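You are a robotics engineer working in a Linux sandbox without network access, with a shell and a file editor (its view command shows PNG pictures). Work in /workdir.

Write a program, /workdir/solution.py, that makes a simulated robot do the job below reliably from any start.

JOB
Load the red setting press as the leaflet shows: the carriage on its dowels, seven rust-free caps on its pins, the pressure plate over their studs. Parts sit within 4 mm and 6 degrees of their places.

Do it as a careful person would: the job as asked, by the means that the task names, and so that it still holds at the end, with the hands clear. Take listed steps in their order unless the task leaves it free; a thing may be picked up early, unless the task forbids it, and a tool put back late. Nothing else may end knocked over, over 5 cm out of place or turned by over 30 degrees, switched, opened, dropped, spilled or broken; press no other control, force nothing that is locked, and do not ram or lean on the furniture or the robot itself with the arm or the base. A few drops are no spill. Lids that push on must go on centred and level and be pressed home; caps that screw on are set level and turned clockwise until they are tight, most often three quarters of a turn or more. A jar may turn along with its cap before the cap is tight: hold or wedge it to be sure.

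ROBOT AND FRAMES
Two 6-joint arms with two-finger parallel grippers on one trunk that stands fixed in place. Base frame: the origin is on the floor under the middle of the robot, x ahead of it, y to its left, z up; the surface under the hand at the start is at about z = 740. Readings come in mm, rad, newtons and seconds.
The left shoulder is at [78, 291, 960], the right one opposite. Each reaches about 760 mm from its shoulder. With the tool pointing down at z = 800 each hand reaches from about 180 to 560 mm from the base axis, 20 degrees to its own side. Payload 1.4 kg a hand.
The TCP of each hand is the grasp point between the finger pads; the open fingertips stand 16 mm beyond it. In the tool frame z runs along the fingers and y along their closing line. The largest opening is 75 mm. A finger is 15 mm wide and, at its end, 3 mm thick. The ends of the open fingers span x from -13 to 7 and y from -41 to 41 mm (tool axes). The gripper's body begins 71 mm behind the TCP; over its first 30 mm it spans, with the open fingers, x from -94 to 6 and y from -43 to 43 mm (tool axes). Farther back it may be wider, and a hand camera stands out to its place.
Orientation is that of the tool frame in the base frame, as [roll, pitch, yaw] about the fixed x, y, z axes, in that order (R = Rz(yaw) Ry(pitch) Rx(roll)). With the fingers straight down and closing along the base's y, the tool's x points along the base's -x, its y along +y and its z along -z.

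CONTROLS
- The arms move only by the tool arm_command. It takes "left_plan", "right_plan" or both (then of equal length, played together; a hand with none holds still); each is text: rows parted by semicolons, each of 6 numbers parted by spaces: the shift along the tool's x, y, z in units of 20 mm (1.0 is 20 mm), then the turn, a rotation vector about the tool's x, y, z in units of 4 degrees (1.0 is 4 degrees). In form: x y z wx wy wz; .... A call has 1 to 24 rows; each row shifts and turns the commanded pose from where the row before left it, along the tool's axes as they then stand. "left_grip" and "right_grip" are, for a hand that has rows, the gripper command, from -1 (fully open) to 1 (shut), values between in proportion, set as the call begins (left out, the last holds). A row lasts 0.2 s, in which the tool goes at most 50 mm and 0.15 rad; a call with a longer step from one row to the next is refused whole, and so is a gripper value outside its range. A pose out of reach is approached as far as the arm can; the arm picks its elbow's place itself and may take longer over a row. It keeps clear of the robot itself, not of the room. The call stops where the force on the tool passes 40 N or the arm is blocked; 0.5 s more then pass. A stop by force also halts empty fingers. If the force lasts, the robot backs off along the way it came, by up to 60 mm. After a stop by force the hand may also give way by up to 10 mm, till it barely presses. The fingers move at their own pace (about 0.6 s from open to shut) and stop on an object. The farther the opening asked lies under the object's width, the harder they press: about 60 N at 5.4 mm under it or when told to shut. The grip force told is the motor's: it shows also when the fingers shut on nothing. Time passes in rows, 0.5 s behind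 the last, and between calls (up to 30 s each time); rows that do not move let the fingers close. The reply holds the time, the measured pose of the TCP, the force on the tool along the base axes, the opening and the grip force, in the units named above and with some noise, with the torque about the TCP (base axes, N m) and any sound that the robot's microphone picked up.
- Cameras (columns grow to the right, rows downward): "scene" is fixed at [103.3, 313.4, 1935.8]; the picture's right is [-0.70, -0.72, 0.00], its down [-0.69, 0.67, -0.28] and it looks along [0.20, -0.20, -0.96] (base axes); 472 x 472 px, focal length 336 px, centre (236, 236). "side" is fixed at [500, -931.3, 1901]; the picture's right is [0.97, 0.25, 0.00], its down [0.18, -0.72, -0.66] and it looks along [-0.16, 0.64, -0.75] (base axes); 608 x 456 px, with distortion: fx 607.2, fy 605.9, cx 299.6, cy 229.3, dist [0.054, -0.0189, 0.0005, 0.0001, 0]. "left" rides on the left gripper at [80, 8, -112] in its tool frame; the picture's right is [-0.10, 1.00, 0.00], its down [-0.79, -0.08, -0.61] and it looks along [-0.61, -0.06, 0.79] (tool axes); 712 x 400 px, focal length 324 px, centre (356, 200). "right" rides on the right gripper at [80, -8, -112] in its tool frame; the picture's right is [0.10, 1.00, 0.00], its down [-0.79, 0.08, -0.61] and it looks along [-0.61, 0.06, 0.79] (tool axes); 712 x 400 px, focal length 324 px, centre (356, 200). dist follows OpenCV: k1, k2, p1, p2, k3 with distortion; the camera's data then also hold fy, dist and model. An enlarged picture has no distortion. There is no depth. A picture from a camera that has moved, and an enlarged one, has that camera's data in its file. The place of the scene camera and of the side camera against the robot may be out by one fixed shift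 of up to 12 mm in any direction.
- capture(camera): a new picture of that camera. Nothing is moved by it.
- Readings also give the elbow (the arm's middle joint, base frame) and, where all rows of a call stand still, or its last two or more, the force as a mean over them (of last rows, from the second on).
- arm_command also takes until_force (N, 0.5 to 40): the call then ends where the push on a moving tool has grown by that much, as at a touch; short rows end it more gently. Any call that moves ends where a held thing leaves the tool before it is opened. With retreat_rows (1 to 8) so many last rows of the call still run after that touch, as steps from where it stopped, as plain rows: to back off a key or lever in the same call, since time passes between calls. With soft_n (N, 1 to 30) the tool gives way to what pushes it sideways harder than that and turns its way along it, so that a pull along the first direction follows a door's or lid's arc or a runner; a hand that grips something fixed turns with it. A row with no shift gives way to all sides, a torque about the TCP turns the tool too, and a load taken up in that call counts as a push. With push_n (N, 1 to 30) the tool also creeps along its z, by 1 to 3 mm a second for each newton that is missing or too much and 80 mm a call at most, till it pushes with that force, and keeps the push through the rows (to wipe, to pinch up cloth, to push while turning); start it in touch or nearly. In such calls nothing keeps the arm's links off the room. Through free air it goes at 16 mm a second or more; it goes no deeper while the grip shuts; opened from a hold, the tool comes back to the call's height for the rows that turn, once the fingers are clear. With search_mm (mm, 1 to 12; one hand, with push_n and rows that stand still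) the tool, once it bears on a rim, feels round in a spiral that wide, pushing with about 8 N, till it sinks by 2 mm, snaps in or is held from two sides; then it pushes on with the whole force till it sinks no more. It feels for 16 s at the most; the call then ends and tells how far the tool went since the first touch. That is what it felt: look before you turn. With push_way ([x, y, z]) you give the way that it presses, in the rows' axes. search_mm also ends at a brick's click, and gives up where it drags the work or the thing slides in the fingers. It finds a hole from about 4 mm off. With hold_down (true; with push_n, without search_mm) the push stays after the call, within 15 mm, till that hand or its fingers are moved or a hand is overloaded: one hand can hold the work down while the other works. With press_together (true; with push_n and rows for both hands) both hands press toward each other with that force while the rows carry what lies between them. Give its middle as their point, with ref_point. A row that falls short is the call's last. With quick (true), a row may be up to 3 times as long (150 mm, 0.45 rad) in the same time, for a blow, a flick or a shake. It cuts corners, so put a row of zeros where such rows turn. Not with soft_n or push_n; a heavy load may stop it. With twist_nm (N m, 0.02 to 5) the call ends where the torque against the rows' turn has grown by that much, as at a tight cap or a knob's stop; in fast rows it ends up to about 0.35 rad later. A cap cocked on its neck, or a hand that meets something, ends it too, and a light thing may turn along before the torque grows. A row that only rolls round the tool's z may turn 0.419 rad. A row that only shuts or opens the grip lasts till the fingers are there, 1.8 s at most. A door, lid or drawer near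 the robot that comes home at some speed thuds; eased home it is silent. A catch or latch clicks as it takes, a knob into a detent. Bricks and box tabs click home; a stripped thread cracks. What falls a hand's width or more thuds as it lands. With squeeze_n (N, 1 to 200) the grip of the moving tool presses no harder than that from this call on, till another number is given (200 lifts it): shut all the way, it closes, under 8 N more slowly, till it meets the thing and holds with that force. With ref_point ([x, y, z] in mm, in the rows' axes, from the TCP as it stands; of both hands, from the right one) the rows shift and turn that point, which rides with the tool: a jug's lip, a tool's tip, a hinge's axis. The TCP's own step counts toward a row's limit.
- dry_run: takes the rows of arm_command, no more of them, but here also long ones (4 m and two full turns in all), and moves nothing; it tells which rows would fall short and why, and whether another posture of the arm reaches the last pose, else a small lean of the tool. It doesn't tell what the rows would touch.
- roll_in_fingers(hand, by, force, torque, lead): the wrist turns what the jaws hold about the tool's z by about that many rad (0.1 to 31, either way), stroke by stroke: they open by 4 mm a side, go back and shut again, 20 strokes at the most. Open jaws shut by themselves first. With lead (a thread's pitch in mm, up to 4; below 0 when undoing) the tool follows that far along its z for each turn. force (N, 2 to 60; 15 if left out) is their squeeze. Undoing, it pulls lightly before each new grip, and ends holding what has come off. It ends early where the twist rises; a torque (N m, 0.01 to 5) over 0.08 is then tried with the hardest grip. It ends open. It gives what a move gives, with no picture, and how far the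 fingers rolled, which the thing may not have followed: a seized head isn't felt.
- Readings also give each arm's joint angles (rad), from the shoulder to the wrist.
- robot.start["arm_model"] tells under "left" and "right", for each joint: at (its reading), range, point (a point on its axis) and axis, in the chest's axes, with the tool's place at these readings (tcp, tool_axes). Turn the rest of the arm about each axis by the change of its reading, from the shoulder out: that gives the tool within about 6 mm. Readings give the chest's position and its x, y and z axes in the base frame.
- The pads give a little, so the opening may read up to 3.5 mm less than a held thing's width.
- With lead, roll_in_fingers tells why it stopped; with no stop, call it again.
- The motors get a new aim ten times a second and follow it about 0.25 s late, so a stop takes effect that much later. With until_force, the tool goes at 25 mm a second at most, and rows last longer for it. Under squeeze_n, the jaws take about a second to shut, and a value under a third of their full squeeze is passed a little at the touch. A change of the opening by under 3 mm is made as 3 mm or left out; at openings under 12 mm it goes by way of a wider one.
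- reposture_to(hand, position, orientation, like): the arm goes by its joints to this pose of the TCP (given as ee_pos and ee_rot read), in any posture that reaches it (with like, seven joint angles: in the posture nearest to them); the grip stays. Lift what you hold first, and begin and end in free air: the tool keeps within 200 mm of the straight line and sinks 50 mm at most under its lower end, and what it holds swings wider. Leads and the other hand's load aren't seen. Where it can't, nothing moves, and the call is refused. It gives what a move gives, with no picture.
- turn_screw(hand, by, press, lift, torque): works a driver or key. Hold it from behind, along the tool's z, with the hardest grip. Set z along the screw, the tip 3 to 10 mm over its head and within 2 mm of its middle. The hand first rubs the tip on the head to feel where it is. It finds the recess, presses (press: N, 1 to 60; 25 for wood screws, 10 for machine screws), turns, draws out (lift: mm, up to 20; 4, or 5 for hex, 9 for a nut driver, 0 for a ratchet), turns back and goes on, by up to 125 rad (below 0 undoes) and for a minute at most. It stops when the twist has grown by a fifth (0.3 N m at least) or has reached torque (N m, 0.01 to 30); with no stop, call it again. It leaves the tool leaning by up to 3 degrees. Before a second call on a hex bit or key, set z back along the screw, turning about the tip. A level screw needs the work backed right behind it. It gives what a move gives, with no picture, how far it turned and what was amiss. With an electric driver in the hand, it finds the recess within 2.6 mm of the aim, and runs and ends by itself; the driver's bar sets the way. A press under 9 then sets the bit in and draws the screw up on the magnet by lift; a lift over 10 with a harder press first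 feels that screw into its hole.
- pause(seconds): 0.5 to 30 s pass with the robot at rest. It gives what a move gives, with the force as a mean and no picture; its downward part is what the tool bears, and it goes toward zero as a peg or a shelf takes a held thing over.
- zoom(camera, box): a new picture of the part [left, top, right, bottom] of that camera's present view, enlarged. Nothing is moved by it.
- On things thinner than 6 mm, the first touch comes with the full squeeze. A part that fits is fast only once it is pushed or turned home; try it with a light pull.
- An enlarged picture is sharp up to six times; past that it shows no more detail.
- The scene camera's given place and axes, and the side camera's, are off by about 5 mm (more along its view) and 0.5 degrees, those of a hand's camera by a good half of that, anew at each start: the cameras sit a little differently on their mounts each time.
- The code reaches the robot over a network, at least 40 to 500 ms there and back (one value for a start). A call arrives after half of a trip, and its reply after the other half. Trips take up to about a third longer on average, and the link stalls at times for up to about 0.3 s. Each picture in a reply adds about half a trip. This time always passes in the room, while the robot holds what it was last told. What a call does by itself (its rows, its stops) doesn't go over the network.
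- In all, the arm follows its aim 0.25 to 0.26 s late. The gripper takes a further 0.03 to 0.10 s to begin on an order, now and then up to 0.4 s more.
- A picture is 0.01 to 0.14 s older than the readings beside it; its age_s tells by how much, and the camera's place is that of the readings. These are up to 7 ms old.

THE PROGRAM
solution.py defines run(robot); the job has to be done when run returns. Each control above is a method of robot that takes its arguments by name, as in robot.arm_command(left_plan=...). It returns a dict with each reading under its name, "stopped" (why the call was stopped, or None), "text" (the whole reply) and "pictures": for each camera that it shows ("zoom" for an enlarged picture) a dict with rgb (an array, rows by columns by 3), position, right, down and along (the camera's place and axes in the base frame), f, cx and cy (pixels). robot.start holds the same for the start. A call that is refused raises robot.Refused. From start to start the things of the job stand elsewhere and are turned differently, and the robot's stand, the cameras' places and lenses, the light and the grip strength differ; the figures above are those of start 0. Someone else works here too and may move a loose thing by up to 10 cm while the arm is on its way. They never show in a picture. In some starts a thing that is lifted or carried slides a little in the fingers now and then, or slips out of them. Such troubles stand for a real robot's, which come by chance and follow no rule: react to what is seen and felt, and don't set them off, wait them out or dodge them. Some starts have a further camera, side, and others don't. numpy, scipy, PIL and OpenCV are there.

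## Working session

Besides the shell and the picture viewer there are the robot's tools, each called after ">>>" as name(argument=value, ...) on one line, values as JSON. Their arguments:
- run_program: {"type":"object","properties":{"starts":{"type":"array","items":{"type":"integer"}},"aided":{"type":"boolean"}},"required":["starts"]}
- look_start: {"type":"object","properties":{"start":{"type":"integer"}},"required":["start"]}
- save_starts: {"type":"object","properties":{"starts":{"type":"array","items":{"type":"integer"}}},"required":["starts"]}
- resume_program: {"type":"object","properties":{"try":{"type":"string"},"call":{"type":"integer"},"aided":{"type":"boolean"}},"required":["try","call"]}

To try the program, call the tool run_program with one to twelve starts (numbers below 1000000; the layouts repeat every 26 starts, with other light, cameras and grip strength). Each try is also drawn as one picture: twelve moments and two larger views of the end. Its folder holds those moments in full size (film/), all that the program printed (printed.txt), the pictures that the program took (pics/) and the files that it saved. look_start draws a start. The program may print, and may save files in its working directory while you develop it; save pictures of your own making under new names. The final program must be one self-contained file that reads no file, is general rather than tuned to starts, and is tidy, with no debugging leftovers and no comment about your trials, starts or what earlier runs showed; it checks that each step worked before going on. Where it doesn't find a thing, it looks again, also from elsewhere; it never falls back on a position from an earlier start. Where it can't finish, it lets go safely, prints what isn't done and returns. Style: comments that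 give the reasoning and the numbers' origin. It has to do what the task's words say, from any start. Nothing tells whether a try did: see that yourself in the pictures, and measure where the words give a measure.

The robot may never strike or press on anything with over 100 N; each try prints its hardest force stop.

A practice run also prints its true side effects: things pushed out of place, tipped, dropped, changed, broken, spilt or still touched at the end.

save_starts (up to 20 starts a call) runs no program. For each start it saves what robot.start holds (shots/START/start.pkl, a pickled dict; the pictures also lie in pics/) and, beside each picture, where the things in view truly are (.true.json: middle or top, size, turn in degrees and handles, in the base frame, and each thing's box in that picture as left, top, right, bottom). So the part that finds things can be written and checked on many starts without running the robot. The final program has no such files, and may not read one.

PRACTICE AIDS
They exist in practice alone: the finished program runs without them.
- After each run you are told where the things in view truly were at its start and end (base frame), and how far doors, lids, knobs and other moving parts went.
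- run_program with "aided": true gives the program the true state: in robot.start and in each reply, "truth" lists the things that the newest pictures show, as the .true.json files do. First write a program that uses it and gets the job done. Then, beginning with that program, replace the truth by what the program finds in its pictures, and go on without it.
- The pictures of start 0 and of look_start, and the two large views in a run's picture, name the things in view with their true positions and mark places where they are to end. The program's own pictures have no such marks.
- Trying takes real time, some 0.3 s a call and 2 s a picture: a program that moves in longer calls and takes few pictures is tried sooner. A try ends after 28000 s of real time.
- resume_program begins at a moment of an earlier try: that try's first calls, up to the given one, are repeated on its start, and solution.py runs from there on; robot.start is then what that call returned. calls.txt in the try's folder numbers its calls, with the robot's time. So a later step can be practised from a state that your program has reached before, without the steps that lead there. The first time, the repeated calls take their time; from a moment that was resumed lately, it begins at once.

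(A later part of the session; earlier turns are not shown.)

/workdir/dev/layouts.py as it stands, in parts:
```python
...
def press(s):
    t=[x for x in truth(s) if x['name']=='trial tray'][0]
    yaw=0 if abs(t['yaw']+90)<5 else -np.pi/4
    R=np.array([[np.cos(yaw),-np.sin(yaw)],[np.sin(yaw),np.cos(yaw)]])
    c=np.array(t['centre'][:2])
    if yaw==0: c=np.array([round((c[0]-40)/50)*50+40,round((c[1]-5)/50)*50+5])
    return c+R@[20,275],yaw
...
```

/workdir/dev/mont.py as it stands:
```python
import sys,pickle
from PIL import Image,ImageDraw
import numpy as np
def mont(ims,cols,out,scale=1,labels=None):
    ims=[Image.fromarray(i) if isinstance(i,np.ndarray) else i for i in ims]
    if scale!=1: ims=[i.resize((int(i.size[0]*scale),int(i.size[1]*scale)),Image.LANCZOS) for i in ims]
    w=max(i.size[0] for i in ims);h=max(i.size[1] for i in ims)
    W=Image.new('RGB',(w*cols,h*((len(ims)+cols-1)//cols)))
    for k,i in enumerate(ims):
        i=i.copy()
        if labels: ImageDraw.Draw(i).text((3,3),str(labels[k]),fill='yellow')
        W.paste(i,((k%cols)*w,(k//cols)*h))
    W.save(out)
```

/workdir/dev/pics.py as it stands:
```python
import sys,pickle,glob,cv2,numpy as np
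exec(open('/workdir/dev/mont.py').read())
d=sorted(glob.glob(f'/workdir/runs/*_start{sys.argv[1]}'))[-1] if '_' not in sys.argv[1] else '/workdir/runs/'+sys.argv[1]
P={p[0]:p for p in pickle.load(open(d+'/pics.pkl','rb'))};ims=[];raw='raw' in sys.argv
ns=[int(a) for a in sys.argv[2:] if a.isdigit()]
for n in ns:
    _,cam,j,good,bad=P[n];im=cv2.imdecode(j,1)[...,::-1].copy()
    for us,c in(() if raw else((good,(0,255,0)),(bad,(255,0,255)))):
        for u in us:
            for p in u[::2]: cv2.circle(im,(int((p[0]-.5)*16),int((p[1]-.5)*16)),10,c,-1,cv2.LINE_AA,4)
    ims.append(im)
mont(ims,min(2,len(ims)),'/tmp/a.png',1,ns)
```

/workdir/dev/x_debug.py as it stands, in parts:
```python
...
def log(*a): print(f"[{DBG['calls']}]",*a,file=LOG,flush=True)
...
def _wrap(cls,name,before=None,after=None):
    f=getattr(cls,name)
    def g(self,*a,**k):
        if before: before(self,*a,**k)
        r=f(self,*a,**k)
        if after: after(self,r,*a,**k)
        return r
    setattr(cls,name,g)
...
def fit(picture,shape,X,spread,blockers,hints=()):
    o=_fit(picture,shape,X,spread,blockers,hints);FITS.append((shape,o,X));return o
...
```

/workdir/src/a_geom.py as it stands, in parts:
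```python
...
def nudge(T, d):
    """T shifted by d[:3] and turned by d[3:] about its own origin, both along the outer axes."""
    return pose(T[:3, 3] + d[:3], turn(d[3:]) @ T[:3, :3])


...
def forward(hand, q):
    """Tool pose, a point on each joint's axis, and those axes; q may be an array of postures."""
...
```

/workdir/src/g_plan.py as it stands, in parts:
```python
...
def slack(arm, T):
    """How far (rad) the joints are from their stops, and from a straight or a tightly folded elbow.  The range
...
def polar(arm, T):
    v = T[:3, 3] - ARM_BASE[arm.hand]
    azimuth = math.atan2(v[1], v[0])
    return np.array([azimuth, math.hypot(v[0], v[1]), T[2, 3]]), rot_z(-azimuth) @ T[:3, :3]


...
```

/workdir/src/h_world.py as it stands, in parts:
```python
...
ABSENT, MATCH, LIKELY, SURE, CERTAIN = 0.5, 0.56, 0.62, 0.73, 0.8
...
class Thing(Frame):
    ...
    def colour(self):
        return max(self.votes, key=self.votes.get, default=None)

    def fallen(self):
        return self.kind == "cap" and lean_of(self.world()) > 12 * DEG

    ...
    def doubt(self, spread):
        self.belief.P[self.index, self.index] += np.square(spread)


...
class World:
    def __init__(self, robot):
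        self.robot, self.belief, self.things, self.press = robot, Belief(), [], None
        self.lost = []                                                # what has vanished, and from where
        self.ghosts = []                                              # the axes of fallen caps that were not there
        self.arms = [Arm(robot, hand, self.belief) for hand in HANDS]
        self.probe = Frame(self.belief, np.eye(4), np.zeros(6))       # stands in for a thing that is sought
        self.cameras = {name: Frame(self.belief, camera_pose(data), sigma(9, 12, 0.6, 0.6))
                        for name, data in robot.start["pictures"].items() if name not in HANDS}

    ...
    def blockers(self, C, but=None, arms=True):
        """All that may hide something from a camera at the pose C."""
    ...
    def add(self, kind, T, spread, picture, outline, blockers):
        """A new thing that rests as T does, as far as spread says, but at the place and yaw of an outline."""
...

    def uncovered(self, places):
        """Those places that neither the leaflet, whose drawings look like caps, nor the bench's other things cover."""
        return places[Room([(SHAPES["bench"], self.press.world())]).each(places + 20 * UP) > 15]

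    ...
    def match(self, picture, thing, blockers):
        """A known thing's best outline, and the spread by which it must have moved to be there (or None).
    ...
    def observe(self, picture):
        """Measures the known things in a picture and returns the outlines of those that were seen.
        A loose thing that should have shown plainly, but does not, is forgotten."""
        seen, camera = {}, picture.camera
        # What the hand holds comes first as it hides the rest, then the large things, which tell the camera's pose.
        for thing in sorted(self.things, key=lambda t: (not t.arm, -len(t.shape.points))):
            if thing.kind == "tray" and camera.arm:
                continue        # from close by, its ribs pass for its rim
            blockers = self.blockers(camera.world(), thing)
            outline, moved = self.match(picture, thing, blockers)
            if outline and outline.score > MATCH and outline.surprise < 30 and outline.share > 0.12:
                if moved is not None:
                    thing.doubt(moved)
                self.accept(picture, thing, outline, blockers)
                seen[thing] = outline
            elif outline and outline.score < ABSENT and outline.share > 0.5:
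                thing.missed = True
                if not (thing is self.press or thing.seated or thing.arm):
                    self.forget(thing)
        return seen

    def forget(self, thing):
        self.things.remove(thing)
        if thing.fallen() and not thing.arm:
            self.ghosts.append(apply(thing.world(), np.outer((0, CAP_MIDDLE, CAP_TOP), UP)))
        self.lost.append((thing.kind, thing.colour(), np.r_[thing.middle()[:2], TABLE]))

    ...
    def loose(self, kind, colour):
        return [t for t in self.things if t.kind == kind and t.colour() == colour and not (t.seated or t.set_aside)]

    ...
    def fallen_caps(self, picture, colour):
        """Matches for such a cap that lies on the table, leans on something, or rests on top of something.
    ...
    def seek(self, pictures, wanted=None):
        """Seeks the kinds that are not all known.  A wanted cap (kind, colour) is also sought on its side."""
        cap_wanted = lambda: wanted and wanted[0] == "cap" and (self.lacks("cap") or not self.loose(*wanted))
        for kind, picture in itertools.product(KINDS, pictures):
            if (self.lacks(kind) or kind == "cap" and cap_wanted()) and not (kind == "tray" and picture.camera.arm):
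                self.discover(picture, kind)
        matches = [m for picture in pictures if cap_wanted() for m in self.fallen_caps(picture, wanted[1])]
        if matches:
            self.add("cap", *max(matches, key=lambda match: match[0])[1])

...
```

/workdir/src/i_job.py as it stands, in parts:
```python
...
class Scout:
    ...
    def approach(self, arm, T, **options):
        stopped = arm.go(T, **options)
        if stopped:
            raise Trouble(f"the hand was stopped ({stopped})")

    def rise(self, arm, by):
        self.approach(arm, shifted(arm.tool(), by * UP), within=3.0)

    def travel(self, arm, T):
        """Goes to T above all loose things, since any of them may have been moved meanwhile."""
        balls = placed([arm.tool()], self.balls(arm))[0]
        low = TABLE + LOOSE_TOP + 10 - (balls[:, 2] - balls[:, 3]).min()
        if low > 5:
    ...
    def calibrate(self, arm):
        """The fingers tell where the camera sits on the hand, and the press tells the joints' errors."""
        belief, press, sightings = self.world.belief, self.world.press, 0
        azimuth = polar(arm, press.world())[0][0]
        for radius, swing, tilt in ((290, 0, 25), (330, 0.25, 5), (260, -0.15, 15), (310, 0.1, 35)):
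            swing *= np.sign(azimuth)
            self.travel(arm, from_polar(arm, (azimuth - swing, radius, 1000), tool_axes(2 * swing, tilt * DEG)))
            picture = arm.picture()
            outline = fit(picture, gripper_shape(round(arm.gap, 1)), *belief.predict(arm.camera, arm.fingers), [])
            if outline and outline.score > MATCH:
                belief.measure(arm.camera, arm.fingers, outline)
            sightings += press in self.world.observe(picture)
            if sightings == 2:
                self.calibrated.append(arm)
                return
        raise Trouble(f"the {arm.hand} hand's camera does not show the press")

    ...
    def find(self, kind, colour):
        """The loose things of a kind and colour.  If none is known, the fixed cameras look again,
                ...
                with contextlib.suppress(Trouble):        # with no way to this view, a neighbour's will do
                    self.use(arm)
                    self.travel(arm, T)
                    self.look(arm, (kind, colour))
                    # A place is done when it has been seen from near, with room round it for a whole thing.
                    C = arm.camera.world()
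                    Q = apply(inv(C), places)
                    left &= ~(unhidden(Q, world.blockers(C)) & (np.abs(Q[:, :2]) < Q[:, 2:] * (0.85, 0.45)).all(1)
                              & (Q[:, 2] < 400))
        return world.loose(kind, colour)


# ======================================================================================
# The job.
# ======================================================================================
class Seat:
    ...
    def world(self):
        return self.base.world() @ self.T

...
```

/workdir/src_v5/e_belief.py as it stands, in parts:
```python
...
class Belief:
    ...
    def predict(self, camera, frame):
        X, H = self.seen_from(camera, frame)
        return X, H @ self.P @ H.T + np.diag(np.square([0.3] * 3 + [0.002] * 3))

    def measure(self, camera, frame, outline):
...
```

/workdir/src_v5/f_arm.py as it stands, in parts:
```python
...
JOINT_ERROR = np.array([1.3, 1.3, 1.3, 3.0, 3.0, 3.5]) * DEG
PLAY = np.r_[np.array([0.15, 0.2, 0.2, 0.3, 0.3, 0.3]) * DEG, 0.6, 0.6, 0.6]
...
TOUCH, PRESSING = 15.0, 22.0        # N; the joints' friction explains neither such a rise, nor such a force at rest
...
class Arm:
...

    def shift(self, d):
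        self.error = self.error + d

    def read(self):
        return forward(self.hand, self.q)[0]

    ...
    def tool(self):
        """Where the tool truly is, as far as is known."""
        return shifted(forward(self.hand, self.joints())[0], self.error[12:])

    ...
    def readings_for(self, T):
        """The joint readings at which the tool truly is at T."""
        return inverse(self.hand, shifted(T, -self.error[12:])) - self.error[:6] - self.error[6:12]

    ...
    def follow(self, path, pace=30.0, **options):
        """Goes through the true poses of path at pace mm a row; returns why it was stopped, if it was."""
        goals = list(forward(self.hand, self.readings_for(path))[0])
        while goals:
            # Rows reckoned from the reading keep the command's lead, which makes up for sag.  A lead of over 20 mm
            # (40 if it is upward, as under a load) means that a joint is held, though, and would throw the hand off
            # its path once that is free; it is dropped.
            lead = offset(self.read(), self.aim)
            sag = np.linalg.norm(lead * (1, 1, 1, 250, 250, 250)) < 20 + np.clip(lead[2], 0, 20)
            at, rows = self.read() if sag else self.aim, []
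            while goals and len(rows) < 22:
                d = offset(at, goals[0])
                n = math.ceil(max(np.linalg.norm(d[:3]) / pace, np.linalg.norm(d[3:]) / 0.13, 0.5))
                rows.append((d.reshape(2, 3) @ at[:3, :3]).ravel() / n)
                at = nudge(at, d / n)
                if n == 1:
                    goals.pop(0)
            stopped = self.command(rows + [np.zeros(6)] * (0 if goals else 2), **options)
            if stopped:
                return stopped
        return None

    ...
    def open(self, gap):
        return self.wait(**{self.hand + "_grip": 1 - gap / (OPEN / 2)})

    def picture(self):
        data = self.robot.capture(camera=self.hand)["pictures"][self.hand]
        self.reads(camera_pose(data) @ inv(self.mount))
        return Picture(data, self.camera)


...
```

```bash
cd /workdir; ls runs/032_start385 | head -20; sed -n '86,88p;237,239p' runs/032_start385/calls.txt | cut -c1-500; cat runs/0[23]*/log.txt | grep -o "stopped in row.*" | sed 's/[0-9]\+/N/g; s/left hand/H/; s/right hand/H/' | sort | uniq -c | sort -rn | cut -c1-330
```

```text
ba.pkl
calls.txt
film
film.png
log.txt
pics
pics.pkl
printed.txt
solution.py
state162.pkl
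state255.pkl
state266.pkl
state277.pkl
state288.pkl
state301.pkl
state312.pkl
state323.pkl
state334.pkl
state345.pkl
state356.pkl
86 196.6 s arm_command
87 211.2 s arm_command
88 211.3 s capture
237 492.4 s arm_command
238 492.5 s capture
239 495.1 s arm_command
     30 stopped in row N (H): the held thing left the tool; the commanded pose is now the measured one
     28 stopped in row N (H): the held thing left the tool; the commanded pose is now the measured one)
      7 stopped in row N (H): the force on the tool changed by as much as was asked; the commanded pose now lies on the row's line, as far along as the tool got
      1 stopped in row N (H): the force on the tool passed its limit at N N (the readings are from after the stop); the commanded pose is now the measured one
      1 stopped in row N (H): it sank and bears again, or is held from two sides; the commanded pose is now the measured one
```

```bash
cd /workdir; cat > /tmp/ld.py <<'EOF'
import glob,re,numpy as np,collections
for f in sorted(glob.glob('/workdir/runs/0[23]*_start*/log.txt')):
    n=0;ex=None
    for l in open(f):
        m=re.match(r'\[(\d+)\]     LEAD \[(.*?)\] \[(.*?)\] \[(.*?)\]',l)
        if m:
            d=np.array(m[2].split(),float);r=np.radians(np.array(m[3].split(),float))
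            if np.linalg.norm(np.r_[d,250*r])>20+np.clip(d[2],0,20):
                n+=1;ex=ex or l.strip()
    if n: print(f.split('/')[3],n,ex[:130])
EOF
python3 /tmp/ld.py
```

```text
022_start190 2 [102]     LEAD [-1538940.4 -4325368.2  3558207.8] [ 0.4 -0.1  0.2] [  4.   34.2  92.8 -10.2  14.3  11.2]
026_start276 2 [84]     LEAD [ -4.5  -7.6 -16.7] [-2.3  2.4 -0.9] [-37.3  56.   61.1  57.9   3.3 112.8]
032_start381 4 [188]     LEAD [-10.    9.6  -7. ] [2.2 2.2 0.3] [-36.   44.8  80.3  31.   -1.4   4.2]
032_start385 216 [70]     LEAD [-12.4  -4.4 -10.7] [-1.7  3.   0.2] [ -0.5  29.  108.1  24.4  -3.9   5.3]
032_start389 1 [74]     LEAD [13.4 -4.3  1. ] [-0.5 -3.6 -0.5] [-25.3  31.6 104.3  33.4   6.5 -35.1]
```

```bash
cd /workdir; sed -n '/^\[176\]/,/^\[200\]/p' runs/032_start381/log.txt | cut -c1-200 | head -40; echo; sed -n '/^\[6[0-9]\]/,/^\[9[0-9]\]/p' runs/032_start389/log.txt | cut -c1-200 | head -40; sed -n '/^\[7[0-9]\]/,/^\[9[0-9]\]/p' runs/026_start276/log.txt | cut -c1-200 | head -24
```

```text
[176]     right rows 5 {'right_grip': 0.36} F [-1.1  0.8  0.1] gap 24.0 
[178]   pic70 right press12:0.97/0.2/2 olive19:0.91/0.9/1 | no:  
[183]   pic71 right press12:0.97/0.2/6 olive19:0.87/0.9/1 | no:  
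[187]     LEAD [-8.6  7.9 -6.6] [2.1 2.  0.3] [-35.9  44.6  80.8  30.5  -1.5   4.4]
[188]     LEAD [-10.    9.6  -7. ] [2.2 2.2 0.3] [-36.   44.8  80.3  31.   -1.4   4.2]
[193]     LEAD [-8.1  8.6 -5.4] [2.2 1.8 0.3] [-35.9  44.6  80.7  30.6  -1.5   4.5]
[193]     go left [-1.7  0.9 -0.9] [0.3 0.3 0.1] F [ 0.5 -0.5  7.1]
[194]     LEAD [-8.2  7.9 -5.8] [2.1 1.7 0.4] [-35.8  44.6  80.6  30.8  -1.6   4.6]
[194]     right rows 5 {'right_grip': 1.0} F [ 0.6 -1.2  4.4] gap 14.1 
[197]   pic72 right olive19:0.93/0.7/1 | no: pre:0.98/0.1/8 
[197] set_down olive19
[201]   pic73 right olive19:0.88/0.7/1 press12:0.88/0.2/1 | no: car:0.89/0.0/1 
[203]   pic74 right olive19:0.84/0.7/0 press12:0.86/0.3/2 | no: car:0.88/0.1/1 
[205]   pic75 right olive19:0.83/0.7/0 press12:0.84/0.3/2 | no: car:0.89/0.1/1 
[207]   pic76 right olive19:0.84/0.7/0 press12:0.84/0.3/1 | no: car:0.88/0.1/1 
[209]   pic77 right olive19:0.87/0.5/1 press12:0.78/0.3/1 carri14:0.86/0.1/2 blue20:0.84/0.5/1 | no:  
[216]   pic78 right olive19:0.85/0.5/4 press12:0.74/0.3/3 carri14:0.83/0.2/1 blue20:0.85/0.6/0 | no:  
[227]     right rows 5 {'right_grip': 0.36} F [-0.2 -0.3  0. ] gap 24.0 
[228]   pic79 right press12:0.75/0.3/1 carri14:0.82/0.2/0 olive19:0.78/0.6/6 blue20:0.86/0.6/0 | no:  
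[229]   set [ 0.7  0.4 -0.6] yaw 90.1 lean 1.3 tilt 22 head 5
[231]   pic80 right press12:0.84/0.3/1 carri14:0.86/0.2/1 olive19:0.86/0.7/3 blue20:0.87/0.7/0 | no:  
[231] inspected olive19 True [43.2 25.  47.6] yaw 89.9 lean 0.7 TRUE olive  [496.0, -278.0, 826.0] y-30.0 t0
[231] plan olive16 [-192.    11.4    0.2] yaw 44.5 lean 0.0 cost 0.2 right  tilt 20 head 100 direct
[231] plan olive22 [  65.  -403.    -0.1] yaw 44.5 lean 0.0 cost 0.2 right  tilt 20 head -120 direct
[234]   pic81 right olive22:0.93/0.9/5 | no: pre:0.98/0.0/3 
[234] inspected olive22 True [  65.  -403.1   -0.1] yaw 44.5 lean 0.0 TRUE olive  [212.0, -593.0, 779.0] y-12.0 t0
[234] plan olive22 [  65.  -403.1   -0.1] yaw 44.5 lean 0.0 cost 0.2 right  tilt 20 head -120 direct
[234] take olive22
[235]     right rows 5 {'right_grip': 0.36} F [0.  0.3 0.5] gap 24.0 
[238]   pic82 right brigh21:0.76/0.5/2 olive22:0.93/1.0/1 | no:  
[244]   pic83 right brigh21:0.73/0.7/3 olive22:0.91/0.9/1 | no:  
[247]     right rows 5 {'right_grip': 1.0} F [-1.8  1.2  7. ] gap 14.1 
[249]   pic84 right olive22:0.95/0.7/3 | no:  
[249]   SLID olive22 [-2.4  0.  -0.3] [ 0.1 -0.5 -0. ] gap 14.1
[249] set_down olive22
[252]   pic85 right olive22:0.84/0.7/0 press12:0.85/0.4/2 carri14:0.84/0.4/1 blue20:0.83/0.5/0 | no:  
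[254]   pic86 right olive22:0.85/0.7/0 press12:0.86/0.4/3 carri14:0.85/0.5/1 blue20:0.92/0.5/0 | no:  
[256]   pic87 right olive22:0.86/0.7/0 press12:0.84/0.4/2 carri14:0.89/0.6/0 blue20:0.90/0.3/0 | no:  
[258]   pic88 right olive22:0.85/0.6/0 press12:0.82/0.4/4 carri14:0.89/0.5/0 blue20:0.88/0.2/0 | no:  
[261]     right rows 5 {'right_grip': 0.36} F [ 0.8 -0.5  0.6] gap 24.0 

[66]     go left [ 0.8 -0.6  0.1] [ 0.1 -0.1 -0.1] F [-2.9  1.1 -1.8]
[67]   pic31 left carri14:0.82/0.7/0 press12:0.60/0.2/3 | no:  
[70]     LEAD [11.5 -2.9  0.8] [-0.6 -2.9 -0.1] [-25.4  31.7 104.1  33.7   6.4 -34.9]
[71]     LEAD [11.5 -3.8  1. ] [-0.6 -3.1 -0.4] [-25.2  31.8 104.1  33.7   6.5 -35.1]
[72]     LEAD [12.1 -3.9  1. ] [-0.6 -3.4 -0.4] [-25.3  31.8 103.9  33.8   6.5 -35.1]
[73]     LEAD [12.6 -4.4  1. ] [-0.5 -3.4 -0.5] [-25.3  31.6 104.3  33.4   6.5 -35.1]
[74]     LEAD [13.4 -4.3  1. ] [-0.5 -3.6 -0.5] [-25.3  31.6 104.3  33.4   6.5 -35.1]
[77]     go left [ 1.4 -0.8 -0.2] [-0.1 -0.8 -0.4] F [-4.4  1.2  0.6]
[78]     left rows 5 {'left_grip': -0.040000000000000036} F [-0.9  0.1 -0.5] gap 38.6 
[79]   pic32 left press12:0.59/0.2/2 carri14:0.82/0.7/1 | no:  
[80]   set [-0.9 -0.3  1.6] yaw -0.2 lean 0.3 tilt 15 head 10
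[82]   pic33 left press12:0.81/0.5/1 carri14:0.86/0.8/1 rusty20:0.86/0.4/0 olive23:0.76/0.9/1 | no:  
[82] inspected carri14 True [-0.9 -0.1 35.5] yaw -0.2 lean 0.1 TRUE settin [405.0, 130.0, 803.0] y-90.0 t0
[82] plan blue22 [ 173.4 -343.7   -0. ] yaw 0.4 lean 0.0 cost 0.5 right  tilt 35 head 10 direct
[88]   pic34 right press12:0.88/0.6/5 carri14:0.90/0.9/3 olive16:0.83/1.0/1 brigh17:0.92/1.0/0 brigh18:0.77/1.0/0 rusty20:0.89/0.6/0 olive21:0.90/0.9/0 blue22:0.90/0.8/0 | no: pre:0.88/0.6/5 
[90]   pic35 right press12:0.94/0.4/8 carri14:0.88/0.9/3 olive16:0.79/1.0/1 brigh17:0.85/0.9/0 brigh18:0.84/1.0/0 rusty20:0.80/0.7/0 olive21:0.83/0.9/0 blue22:0.97/0.5/0 | no:  
[70]   pic44 left carri14:0.85/0.6/0 press12:0.72/0.2/2 | no:  
[78]   pic45 left carri14:0.85/0.6/0 press12:0.73/0.2/0 | no:  
[82]     left rows 3 {'until_force': 15.0} F [ 0.3 -1.3 11.8] gap 27.3 
[83]     LEAD [ -2.5  -5.3 -13.9] [-1.6  1.8 -0.7] [-37.3  55.6  61.7  57.3   3.3 112.8]
[83]     left rows 3 {'until_force': 15.0} F [-0.5  0.5 15.4] gap 27.3 
[84]     LEAD [ -4.5  -7.6 -16.7] [-2.3  2.4 -0.9] [-37.3  56.   61.1  57.9   3.3 112.8]
[84]     left rows 3 {'until_force': 15.0} F [-3.9  3.1 16.7] gap 27.3 
[86]     left rows 3 {'until_force': 15.0} F [-3.6  1.3  9.3] gap 27.3 
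[87]     LEAD [ -4.3  -3.1 -12.8] [-1.8  2.  -0.9] [-37.3  56.1  60.7  58.2   3.1 112.7]
[87]     left rows 3 {'until_force': 15.0} F [-3.1  2.1 14.2] gap 27.3 
[88]     LEAD [ -6.4  -5.2 -15.2] [-2.2  2.4 -1.4] [-37.2  56.2  60.8  58.1   3.  112.7]
[88]     left rows 3 {'until_force': 15.0} F [-4.5  1.7 15.7] gap 27.3 
[90]   pic46 left carri14:0.84/0.6/1 press12:0.73/0.2/6 | no:  
```

```bash
cd /workdir; grep "pic2[0-9]\|pic3[0-3] " runs/032_start389/log.txt | head -14 | cut -c1-150; python3 dev/pics.py 389 29 30 31 32
```

```text
[29]   pic20 left press12:0.85/0.6/2 brigh19:0.69/0.3/0 rusty20:0.87/0.6/0 olive23:0.88/1.0/1 | no:  
[32]   pic21 left press12:0.86/0.6/1 brigh17:0.77/1.0/1 brigh18:0.83/1.0/0 brigh19:0.83/1.0/0 rusty20:0.89/0.5/0 | no:  
[34]   pic22 left press12:0.80/0.3/5 carri14:0.83/1.0/5 plate15:0.89/0.6/2 | no:  
[37]   pic23 left carri14:0.84/0.8/1 plate15:0.90/0.7/0 | no:  
[39]   pic24 left carri14:0.84/0.8/0 plate15:0.90/0.6/0 | no:  
[42]   pic25 left carri14:0.81/0.7/1 plate15:0.86/0.4/0 | no:  
[46]   pic26 left carri14:0.83/0.7/0 plate15:0.90/0.4/0 | no:  
[49]   pic27 left carri14:0.83/0.7/0 press12:0.89/0.2/5 plate15:0.80/0.2/4 | no:  
[52]   pic28 left carri14:0.83/0.7/0 press12:0.66/0.2/2 | no:  
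[54]   pic29 left carri14:0.83/0.7/0 press12:0.65/0.2/0 | no:  
[56]   pic30 left carri14:0.82/0.7/0 press12:0.61/0.2/1 | no:  
[67]   pic31 left carri14:0.82/0.7/0 press12:0.60/0.2/3 | no:  
[79]   pic32 left press12:0.59/0.2/2 carri14:0.82/0.7/1 | no:  
[82]   pic33 left press12:0.81/0.5/1 carri14:0.86/0.8/1 rusty20:0.86/0.4/0 olive23:0.76/0.9/1 | no:  
```

View /tmp/a.png

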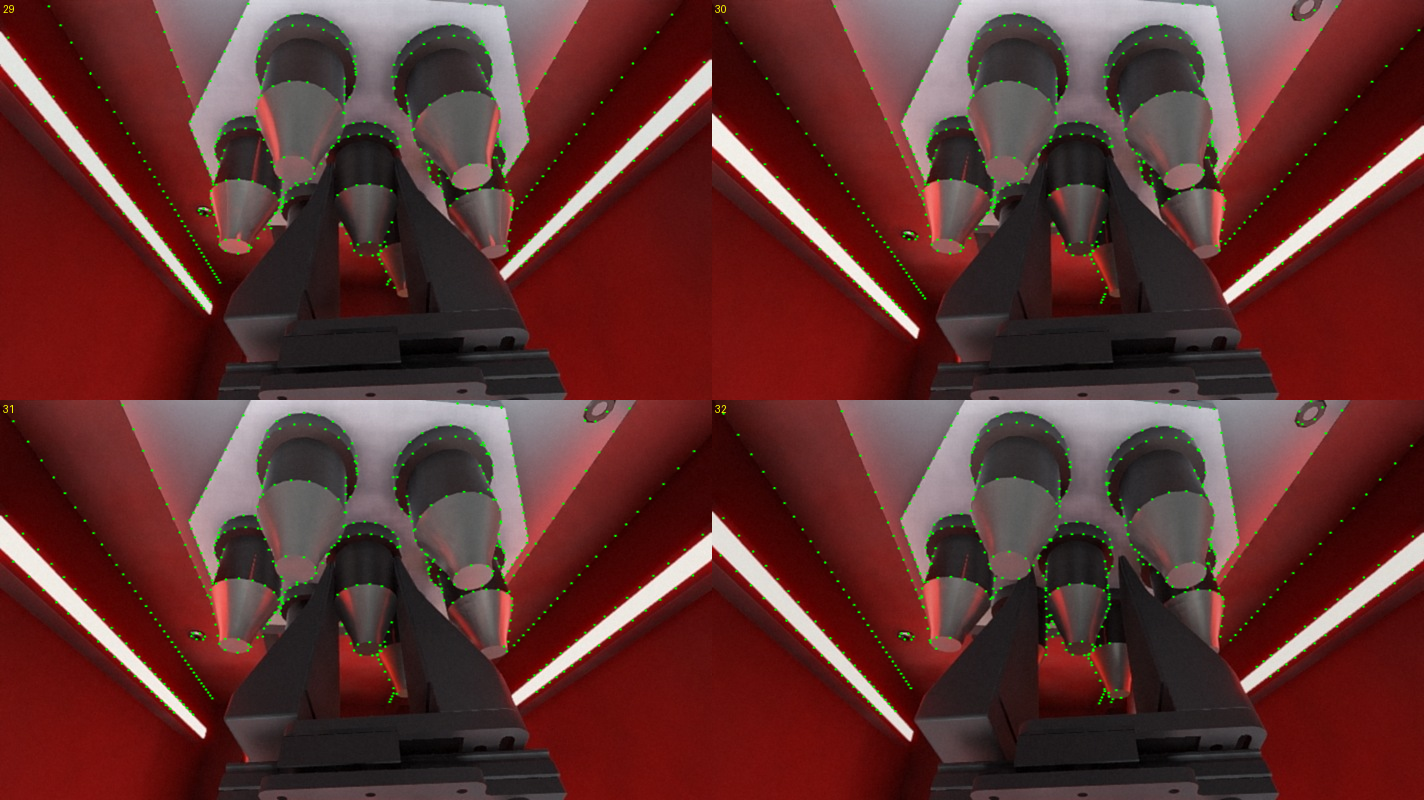

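```bash
cd /workdir; cp -r src src_v6; cat > /tmp/e.py <<'EOF'
def rep(f,a,b):
    s=open(f).read(); assert s.count(a)==1,(f,a,s.count(a)); open(f,'w').write(s.replace(a,b))
F,H,J='src/f_arm.py','src/h_world.py','src/i_job.py'
rep(F,'''    def shift(self, d):
        self.error = self.error + d
''','''    def doubt(self):
        self.belief.P[self.index, self.index] += np.r_[JOINT_ERROR / 3, PLAY] ** 2

    def shift(self, d):
        self.error = self.error + d
''')
rep(F,'''        goals = list(forward(self.hand, self.readings_for(path))[0])
''','''        start, goals = self.read(), list(forward(self.hand, self.readings_for(path))[0])
''')
rep(F,'''            if stopped:
                return stopped
        return None

    def go(''','''            if stopped:
                return stopped
        # Stops leave the commanded pose uncertain.  After a long move that ends clear of the joints' stops, nothing
        # is held, so the lead is reckoned afresh.
        if (np.linalg.norm((self.read() - start)[:3, 3]) > 40 and np.linalg.norm(self.force) < TOUCH
                and slack(self, self.tool()) > 0.05):
            self.aim = self.read()
        return None

    def go(''')
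rep(H,'''    def uncovered(self, places):''','''    def sight_press(self, picture):
        """Measures the press with a camera whose pose is only roughly known; False if it does not show plainly.
        It has so many parallel edges that one wide search in five settles an edge off, so ten are made."""
        camera, shape = picture.camera, self.press.shape
        (X, known), blockers = self.belief.predict(camera, self.press), self.blockers(camera.world(), self.press)
        fits = [fit(picture, shape, nudge(X, d), known, blockers)
                for d in np.random.default_rng(0).multivariate_normal(np.zeros(6), known, 9)]
        best = fit(picture, shape, X, known, blockers, [outline.X for outline in fits if outline])
        plain = bool(best and best.score > SURE and best.share > 0.25)
        if plain:
            self.belief.measure(camera, self.press, best)
        return plain

    def uncovered(self, places):''')
rep(H,'''            outline, moved = self.match(picture, thing, blockers)
            if outline and outline.score > MATCH''','''            outline, moved = self.match(picture, thing, blockers)
            if thing is self.press and camera.arm and outline and outline.score > CERTAIN and outline.surprise >= 30:
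                camera.arm.doubt()        # the press is bolted down, so it is the arm that is not as believed
                outline, moved = self.match(picture, thing, blockers)
            if outline and outline.score > MATCH''')
rep(J,'''        belief, press, sightings = self.world.belief, self.world.press, 0
        azimuth = polar(arm, press.world())[0][0]
''','''        belief, sightings = self.world.belief, 0
        azimuth = polar(arm, self.world.press.world())[0][0]
''')
rep(J,'''            sightings += press in self.world.observe(picture)
''','''            if self.world.sight_press(picture):
                self.world.observe(picture)
                sightings += 1
''')
EOF
python3 /tmp/e.py; cat >> dev/x_debug.py <<'EOF'
_wrap(World,'sight_press',lambda s,p:FITS.clear(),lambda s,r,p:log('sight',r,[round(o.score,2) for _,o,_ in FITS if o],FITS[-1][1] and round(FITS[-1][1].share,2)))
_wrap(Arm,'doubt',lambda s:log('DOUBT ARM'))
EOF
python3 - <<'EOF'
import glob,re,numpy as np
# second calibration pictures: score and share of the press
out=[]
for f in sorted(glob.glob('/workdir/runs/0[23]*_start*/log.txt')):
    seen={}
    for l in open(f):
        m=re.match(r'\[\d+\]   pic(\d+) (left|right) (.*)\| no:(.*)',l)
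        if not m: continue
        seen[m[2]]=seen.get(m[2],0)+1
        if seen[m[2]]<=2:
            p=re.search(r'press\d+:([\d.]+)/([\d.]+)/(\d+)',m[3])
            out.append((float(p[1]),float(p[2]),f.split('/')[3],m[1]) if p else (0,0,f.split('/')[3],m[1]))
print(len(out),sorted(out)[:10]);print(sorted(out,key=lambda o:o[1])[:10])
EOF
```

```text
248 [(0, 0, '032_start385', '18'), (0.64, 0.6, '032_start385', '17'), (0.77, 0.6, '031_start356', '20'), (0.78, 0.5, '022_start194', '18'), (0.79, 0.4, '024_start240', '46'), (0.79, 0.6, '024_start240', '45'), (0.8, 0.6, '031_start358', '17'), (0.8, 0.6, '031_start358', '18'), (0.8, 0.7, '031_start360', '18'), (0.81, 0.4, '031_start354', '36')]
[(0, 0, '032_start385', '18'), (0.86, 0.3, '022_start186', '98'), (0.91, 0.3, '023_start212', '72'), (0.91, 0.3, '026_start267', '23'), (0.91, 0.3, '026_start277', '19'), (0.92, 0.3, '028_start329', '32'), (0.93, 0.3, '029_start339', '33'), (0.93, 0.4, '022_start194', '33'), (0.95, 0.4, '022_start202', '31'), (0.86, 0.4, '023_start208', '51')]
```

```bash
cd /workdir; cat > /tmp/e.py <<'EOF'
def rep(f,a,b):
    s=open(f).read(); assert s.count(a)==1,(f,a,s.count(a)); open(f,'w').write(s.replace(a,b))
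F,H,J='src/f_arm.py','src/h_world.py','src/i_job.py'
rep(H,"best.score > SURE and best.share > 0.25)\n","best.score > SURE and best.share > 0.2)\n")
rep(H,'''        self.ghosts = [] ''','''        self.may_lie = set()                                          # the colours of caps that may have fallen
        self.ghosts = [] ''')
rep(H,'''        self.things.remove(thing)
        if thing.fallen()''','''        self.things.remove(thing)
        if thing.score > SURE:
            self.may_lie.add(thing.colour())
        if thing.fallen()''')
rep(H,'''        """Seeks the kinds that are not all known.  A wanted cap (kind, colour) is also sought on its side."""
''','''        """Seeks the kinds that are not all known.  A wanted cap (kind, colour) is also sought on its side, but only
        if it may have fallen, since so free a search makes false finds."""
''')
rep(H,'''        matches = [m for picture in pictures if cap_wanted() for m in self.fallen_caps(picture, wanted[1])]
''','''        matches = [match for picture in pictures if cap_wanted() and wanted[1] in self.may_lie
                   for match in self.fallen_caps(picture, wanted[1])]
''')
rep(J,'''                              & (Q[:, 2] < 400))
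        return world.loose(kind, colour)
''','''                              & (Q[:, 2] < 400))
        if kind == "cap" and colour not in world.may_lie and not world.loose(kind, colour):
            world.may_lie.add(colour)
            return self.find(kind, colour)
        return world.loose(kind, colour)
''')
EOF
python3 /tmp/e.py; dev/build.sh dev/x_debug.py; awk 'length>120' src/*.py;  python3 -c "print([(s,s%26) for s in (385,381,397,404,408,410,416,419)])"
```

```text
2030 solution.py
[(385, 21), (381, 17), (397, 7), (404, 14), (408, 18), (410, 20), (416, 0), (419, 3)]
```

>>> run_program(starts=[385,381,397,404,408,410,416,419], aided=true)

```text
start 385: the program ran to its end; ended at 548 s after 288 calls; force stops 0; side effects: none; picture: runs/033_start385/film.png
truly, at the start (base frame, mm): setting carriage middle [325.0, 556.0, 769.0], turned -6.0 degrees; blue datum cap middle [325.0, -135.0, 779.0], turned 50.0 degrees; olive trial cap middle [420.0, 103.0, 779.0], turned -150.0 degrees; bright trial cap middle [331.0, 304.0, 779.0], turned -114.0 degrees; olive trial cap middle [299.0, 239.0, 779.0], turned 100.0 degrees; bright trial cap middle [623.0, 19.0, 779.0], turned 75.0 degrees; olive trial cap middle [535.0, 111.0, 779.0], turned -11.0 degrees; bright trial cap middle [508.0, -130.0, 779.0], turned -135.0 degrees; pressure plate middle [577.0, 534.0, 758.0], turned -99.0 degrees; laundry crate middle [450.0, -445.0, 775.0], turned -90.0 degrees; trial tray middle [440.0, 5.0, 755.0], turned -90.0 degrees; corroded trial cap middle [408.0, 37.0, 785.0], turned -90.0 degrees
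truly, at the end (base frame, mm): setting carriage middle [456.0, 280.0, 803.0], turned -90.0 degrees; blue datum cap middle [456.0, 280.0, 826.0], turned 105.0 degrees; olive trial cap middle [455.0, 229.0, 826.0], turned -160.0 degrees; bright trial cap middle [499.0, 254.0, 826.0], turned -45.0 degrees; olive trial cap middle [498.0, 305.0, 826.0], turned -160.0 degrees; bright trial cap middle [412.0, 255.0, 826.0], turned 145.0 degrees; olive trial cap middle [411.0, 304.0, 826.0], turned -16.0 degrees; bright trial cap middle [455.0, 329.0, 826.0], turned -150.0 degrees; pressure plate middle [455.0, 280.0, 867.0], turned -90.0 degrees
The press is loaded.
MB 319 real 763 cpu 124

start 381: the program ran to its end; ended at 947 s after 488 calls; force stops 0; side effects: none; picture: runs/033_start381/film.png
truly, at the start (base frame, mm): setting carriage middle [614.0, 40.0, 769.0], turned 41.0 degrees; blue datum cap middle [333.0, -663.0, 779.0], turned -61.0 degrees; olive trial cap middle [322.0, -122.0, 779.0], turned -28.0 degrees; bright trial cap middle [223.0, -279.0, 779.0], turned -164.0 degrees; olive trial cap middle [462.0, -596.0, 779.0], turned -75.0 degrees; bright trial cap middle [146.0, -515.0, 779.0], turned -178.0 degrees; olive trial cap middle [212.0, -593.0, 779.0], turned -12.0 degrees; bright trial cap middle [60.0, -469.0, 779.0], turned 57.0 degrees; pressure plate middle [737.0, -101.0, 758.0], turned 124.0 degrees; corroded trial cap middle [244.0, -404.0, 785.0], turned -135.0 degrees; trial tray middle [244.0, -449.0, 755.0], turned -135.0 degrees; laundry crate middle [-67.0, -774.0, 775.0], turned -135.0 degrees
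truly, at the end (base frame, mm): setting carriage middle [449.0, -266.0, 803.0], turned -135.0 degrees; blue datum cap middle [448.0, -267.0, 826.0], turned 3.0 degrees; olive trial cap middle [435.0, -218.0, 826.0], turned -112.0 degrees; bright trial cap middle [484.0, -231.0, 826.0], turned 103.0 degrees; olive trial cap middle [496.0, -280.0, 826.0], turned -27.0 degrees; bright trial cap middle [462.0, -314.0, 826.0], turned 167.0 degrees; olive trial cap middle [413.0, -301.0, 826.0], turned 105.0 degrees; bright trial cap middle [402.0, -253.0, 826.0], turned -96.0 degrees; pressure plate middle [449.0, -266.0, 867.0], turned 105.0 degrees; laundry crate middle [-67.0, -774.0, 775.0], turned -135.0 degrees; corroded trial cap middle [244.0, -404.0, 785.0], turned -135.0 degrees; trial tray middle [244.0, -449.0, 755.0], turned -135.0 degrees
The press is loaded.
MB 333 real 1270 cpu 300

start 397: the program ran to its end; ended at 773 s after 384 calls; force stops 0; side effects: none; picture: runs/033_start397/film.png
truly, at the start (base frame, mm): setting carriage middle [573.0, 23.0, 769.0], turned -88.0 degrees; blue datum cap middle [394.0, -543.0, 779.0], turned 45.0 degrees; olive trial cap middle [336.0, -614.0, 779.0], turned 133.0 degrees; bright trial cap middle [253.0, -403.0, 779.0], turned -117.0 degrees; olive trial cap middle [104.0, -588.0, 779.0], turned 28.0 degrees; bright trial cap middle [296.0, -225.0, 779.0], turned 82.0 degrees; olive trial cap middle [58.0, -513.0, 779.0], turned 97.0 degrees; bright trial cap middle [404.0, -635.0, 779.0], turned -7.0 degrees; pressure plate middle [692.0, -175.0, 758.0], turned -23.0 degrees; corroded trial cap middle [208.0, -440.0, 785.0], turned -135.0 degrees; trial tray middle [208.0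, -485.0, 755.0], turned -135.0 degrees
truly, at the end (base frame, mm): setting carriage middle [414.0, -301.0, 803.0], turned -135.0 degrees; blue datum cap middle [412.0, -301.0, 826.0], turned -60.0 degrees; olive trial cap middle [461.0, -313.0, 826.0], turned 157.0 degrees; bright trial cap middle [364.0, -288.0, 826.0], turned 89.0 degrees; olive trial cap middle [378.0, -335.0, 826.0], turned 74.0 degrees; bright trial cap middle [448.0, -266.0, 826.0], turned 178.0 degrees; olive trial cap middle [399.0, -253.0, 826.0], turned 123.0 degrees; bright trial cap middle [427.0, -349.0, 826.0], turned -2.0 degrees; pressure plate middle [412.0, -302.0, 867.0], turned -75.0 degrees; corroded trial cap middle [208.0, -440.0, 785.0], turned -135.0 degrees; trial tray middle [208.0, -485.0, 755.0], turned -135.0 degrees; laundry crate middle [-103.0, -810.0, 775.0], turned -135.0 degrees
The press is loaded.
MB 332 real 959 cpu 151

start 404: the program ran to its end; ended at 861 s after 442 calls; force stops 0; side effects: none; picture: runs/033_start404/film.png
truly, at the start (base frame, mm): setting carriage middle [413.0, 333.0, 769.0], turned 62.0 degrees; blue datum cap middle [747.0, -216.0, 779.0], turned 105.0 degrees; olive trial cap middle [464.0, -419.0, 779.0], turned -102.0 degrees; bright trial cap middle [345.0, -145.0, 779.0], turned -117.0 degrees; olive trial cap middle [347.0, -9.0, 779.0], turned -77.0 degrees; bright trial cap middle [539.0, -153.0, 779.0], turned 51.0 degrees; olive trial cap middle [426.0, -358.0, 779.0], turned -102.0 degrees; bright trial cap middle [728.0, -153.0, 779.0], turned -66.0 degrees; pressure plate middle [622.0, 327.0, 758.0], turned -155.0 degrees; corroded trial cap middle [459.0, -213.0, 785.0], turned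 -90.0 degrees; laundry crate middle [500.0, -695.0, 775.0], turned -90.0 degrees; trial tray middle [490.0, -245.0, 755.0], turned -90.0 degrees
truly, at the end (base frame, mm): setting carriage middle [506.0, 30.0, 803.0], turned -90.0 degrees; blue datum cap middle [506.0, 29.0, 826.0], turned 82.0 degrees; olive trial cap middle [504.0, -20.0, 826.0], turned -93.0 degrees; bright trial cap middle [548.0, 5.0, 826.0], turned -85.0 degrees; olive trial cap middle [548.0, 56.0, 826.0], turned -18.0 degrees; bright trial cap middle [506.0, 79.0, 826.0], turned -10.0 degrees; olive trial cap middle [463.0, 54.0, 826.0], turned -3.0 degrees; bright trial cap middle [463.0, 4.0, 826.0], turned -100.0 degrees; pressure plate middle [504.0, 29.0, 867.0], turned 150.0 degrees
The press is loaded.
MB 356 real 1023 cpu 165

start 408: the program ran to its end; ended at 754 s after 391 calls; force stops 0; side effects: none; picture: runs/033_start408/film.png
truly, at the start (base frame, mm): setting carriage middle [317.0, 518.0, 769.0], turned 66.0 degrees; blue datum cap middle [687.0, 37.0, 779.0], turned 47.0 degrees; olive trial cap middle [338.0, 53.0, 779.0], turned 68.0 degrees; bright trial cap middle [225.0, -69.0, 779.0], turned -55.0 degrees; olive trial cap middle [523.0, 54.0, 779.0], turned -98.0 degrees; bright trial cap middle [257.0, -158.0, 779.0], turned 37.0 degrees; olive trial cap middle [257.0, 160.0, 779.0], turned 83.0 degrees; bright trial cap middle [228.0, 59.0, 779.0], turned 7.0 degrees; pressure plate middle [522.0, 499.0, 758.0], turned 22.0 degrees; corroded trial cap middle [358.0, -13.0, 785.0], turned -90.0 degrees; trial tray middle [390.0, -45.0, 755.0], turned -90.0 degrees
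truly, at the end (base frame, mm): setting carriage middle [405.0, 230.0, 803.0], turned -90.0 degrees; blue datum cap middle [407.0, 229.0, 826.0], turned 48.0 degrees; olive trial cap middle [405.0, 179.0, 826.0], turned 30.0 degrees; bright trial cap middle [405.0, 279.0, 826.0], turned -3.0 degrees; olive trial cap middle [362.0, 253.0, 826.0], turned -117.0 degrees; bright trial cap middle [448.0, 204.0, 826.0], turned 132.0 degrees; olive trial cap middle [447.0, 255.0, 826.0], turned -156.0 degrees; bright trial cap middle [362.0, 204.0, 826.0], turned 9.0 degrees; pressure plate middle [405.0, 229.0, 867.0], turned -30.0 degrees
The press is loaded.
MB 320 real 998 cpu 170

start 410: the program ran to its end; ended at 1332 s after 560 calls; force stops 0; side effects: none; picture: runs/033_start410/film.png
truly, at the start (base frame, mm): setting carriage middle [348.0, 533.0, 769.0], turned 53.0 degrees; blue datum cap middle [613.0, -209.0, 779.0], turned -24.0 degrees; olive trial cap middle [294.0, 252.0, 779.0], turned -156.0 degrees; bright trial cap middle [431.0, -204.0, 779.0], turned 133.0 degrees; olive trial cap middle [642.0, -37.0, 779.0], turned -137.0 degrees; bright trial cap middle [295.0, 110.0, 779.0], turned 159.0 degrees; olive trial cap middle [360.0, -254.0, 779.0], turned -25.0 degrees; bright trial cap middle [690.0, -118.0, 779.0], turned 81.0 degrees; pressure plate middle [567.0, 501.0, 758.0], turned -48.0 degrees; laundry crate middle [450.0, -545.0, 775.0], turned -90.0 degrees; corroded trial cap middle [408.0, -63.0, 785.0], turned -90.0 degrees; trial tray middle [440.0, -95.0, 755.0], turned -90.0 degrees
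truly, at the end (base frame, mm): setting carriage middle [455.0, 181.0, 803.0], turned -90.0 degrees; blue datum cap middle [456.0, 180.0, 826.0], turned 5.0 degrees; olive trial cap middle [498.0, 205.0, 826.0], turned -66.0 degrees; bright trial cap middle [455.0, 231.0, 826.0], turned 55.0 degrees; olive trial cap middle [413.0, 204.0, 826.0], turned -91.0 degrees; bright trial cap middle [497.0, 156.0, 826.0], turned -112.0 degrees; olive trial cap middle [456.0, 130.0, 826.0], turned 94.0 degrees; bright trial cap middle [413.0, 155.0, 826.0], turned 38.0 degrees; pressure plate middle [455.0, 181.0, 867.0], turned -90.0 degrees
The press is loaded.
MB 336 real 1495 cpu 415

start 416: the program ran to its end; ended at 775 s after 443 calls; force stops 0; side effects: none; picture: runs/033_start416/film.png
truly, at the start (base frame, mm): setting carriage middle [296.0, 318.0, 769.0], turned -109.0 degrees; blue datum cap middle [350.0, -358.0, 779.0], turned -175.0 degrees; olive trial cap middle [370.0, -148.0, 779.0], turned 73.0 degrees; bright trial cap middle [221.0, -303.0, 779.0], turned 175.0 degrees; olive trial cap middle [271.0, -67.0, 779.0], turned 29.0 degrees; bright trial cap middle [578.0, -237.0, 779.0], turned 65.0 degrees; olive trial cap middle [262.0, -403.0, 779.0], turned -65.0 degrees; bright trial cap middle [247.0, -148.0, 779.0], turned -43.0 degrees; pressure plate middle [501.0, 421.0, 758.0], turned 63.0 degrees; corroded trial cap middle [359.0, -213.0, 785.0], turned -90.0 degrees; trial tray middle [390.0, -245.0, 755.0], turned -90.0 degrees
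truly, at the end (base frame, mm): setting carriage middle [405.0, 30.0, 803.0], turned -90.0 degrees; blue datum cap middle [404.0, 30.0, 826.0], turned -36.0 degrees; olive trial cap middle [361.0, 55.0, 826.0], turned 10.0 degrees; bright trial cap middle [362.0, 6.0, 826.0], turned -47.0 degrees; olive trial cap middle [447.0, 55.0, 826.0], turned 77.0 degrees; bright trial cap middle [447.0, 5.0, 826.0], turned 96.0 degrees; olive trial cap middle [405.0, -20.0, 826.0], turned 93.0 degrees; bright trial cap middle [405.0, 79.0, 826.0], turned 15.0 degrees; pressure plate middle [404.0, 29.0, 867.0], turned -30.0 degrees
The press is loaded.
MB 394 real 1032 cpu 205

start 419: the program ran to its end; ended at 797 s after 414 calls; force stops 0; side effects: none; picture: runs/033_start419/film.png
truly, at the start (base frame, mm): setting carriage middle [360.0, 410.0, 769.0], turned 74.0 degrees; blue datum cap middle [650.0, -140.0, 779.0], turned -9.0 degrees; olive trial cap middle [309.0, -156.0, 779.0], turned -113.0 degrees; bright trial cap middle [441.0, -145.0, 779.0], turned 172.0 degrees; olive trial cap middle [608.0, -293.0, 779.0], turned -47.0 degrees; bright trial cap middle [278.0, -222.0, 779.0], turned 97.0 degrees; olive trial cap middle [430.0, -357.0, 779.0], turned -170.0 degrees; bright trial cap middle [654.0, -207.0, 779.0], turned 60.0 degrees; pressure plate middle [557.0, 330.0, 758.0], turned -62.0 degrees; corroded trial cap middle [408.0, -213.0, 785.0], turned -90.0 degrees; trial tray middle [440.0, -245.0, 755.0], turned -90.0 degrees; laundry crate middle [450.0, -695.0, 775.0], turned -90.0 degrees
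truly, at the end (base frame, mm): setting carriage middle [456.0, 30.0, 803.0], turned -90.0 degrees; blue datum cap middle [457.0, 30.0, 826.0], turned -59.0 degrees; olive trial cap middle [498.0, 56.0, 826.0], turned -93.0 degrees; bright trial cap middle [413.0, 5.0, 826.0], turned 92.0 degrees; olive trial cap middle [411.0, 54.0, 826.0], turned -7.0 degrees; bright trial cap middle [498.0, 5.0, 826.0], turned 136.0 degrees; olive trial cap middle [455.0, -21.0, 826.0], turned -73.0 degrees; bright trial cap middle [455.0, 79.0, 826.0], turned 69.0 degrees; pressure plate middle [455.0, 29.0, 867.0], turned -90.0 degrees
The press is loaded.
MB 329 real 1005 cpu 161
```

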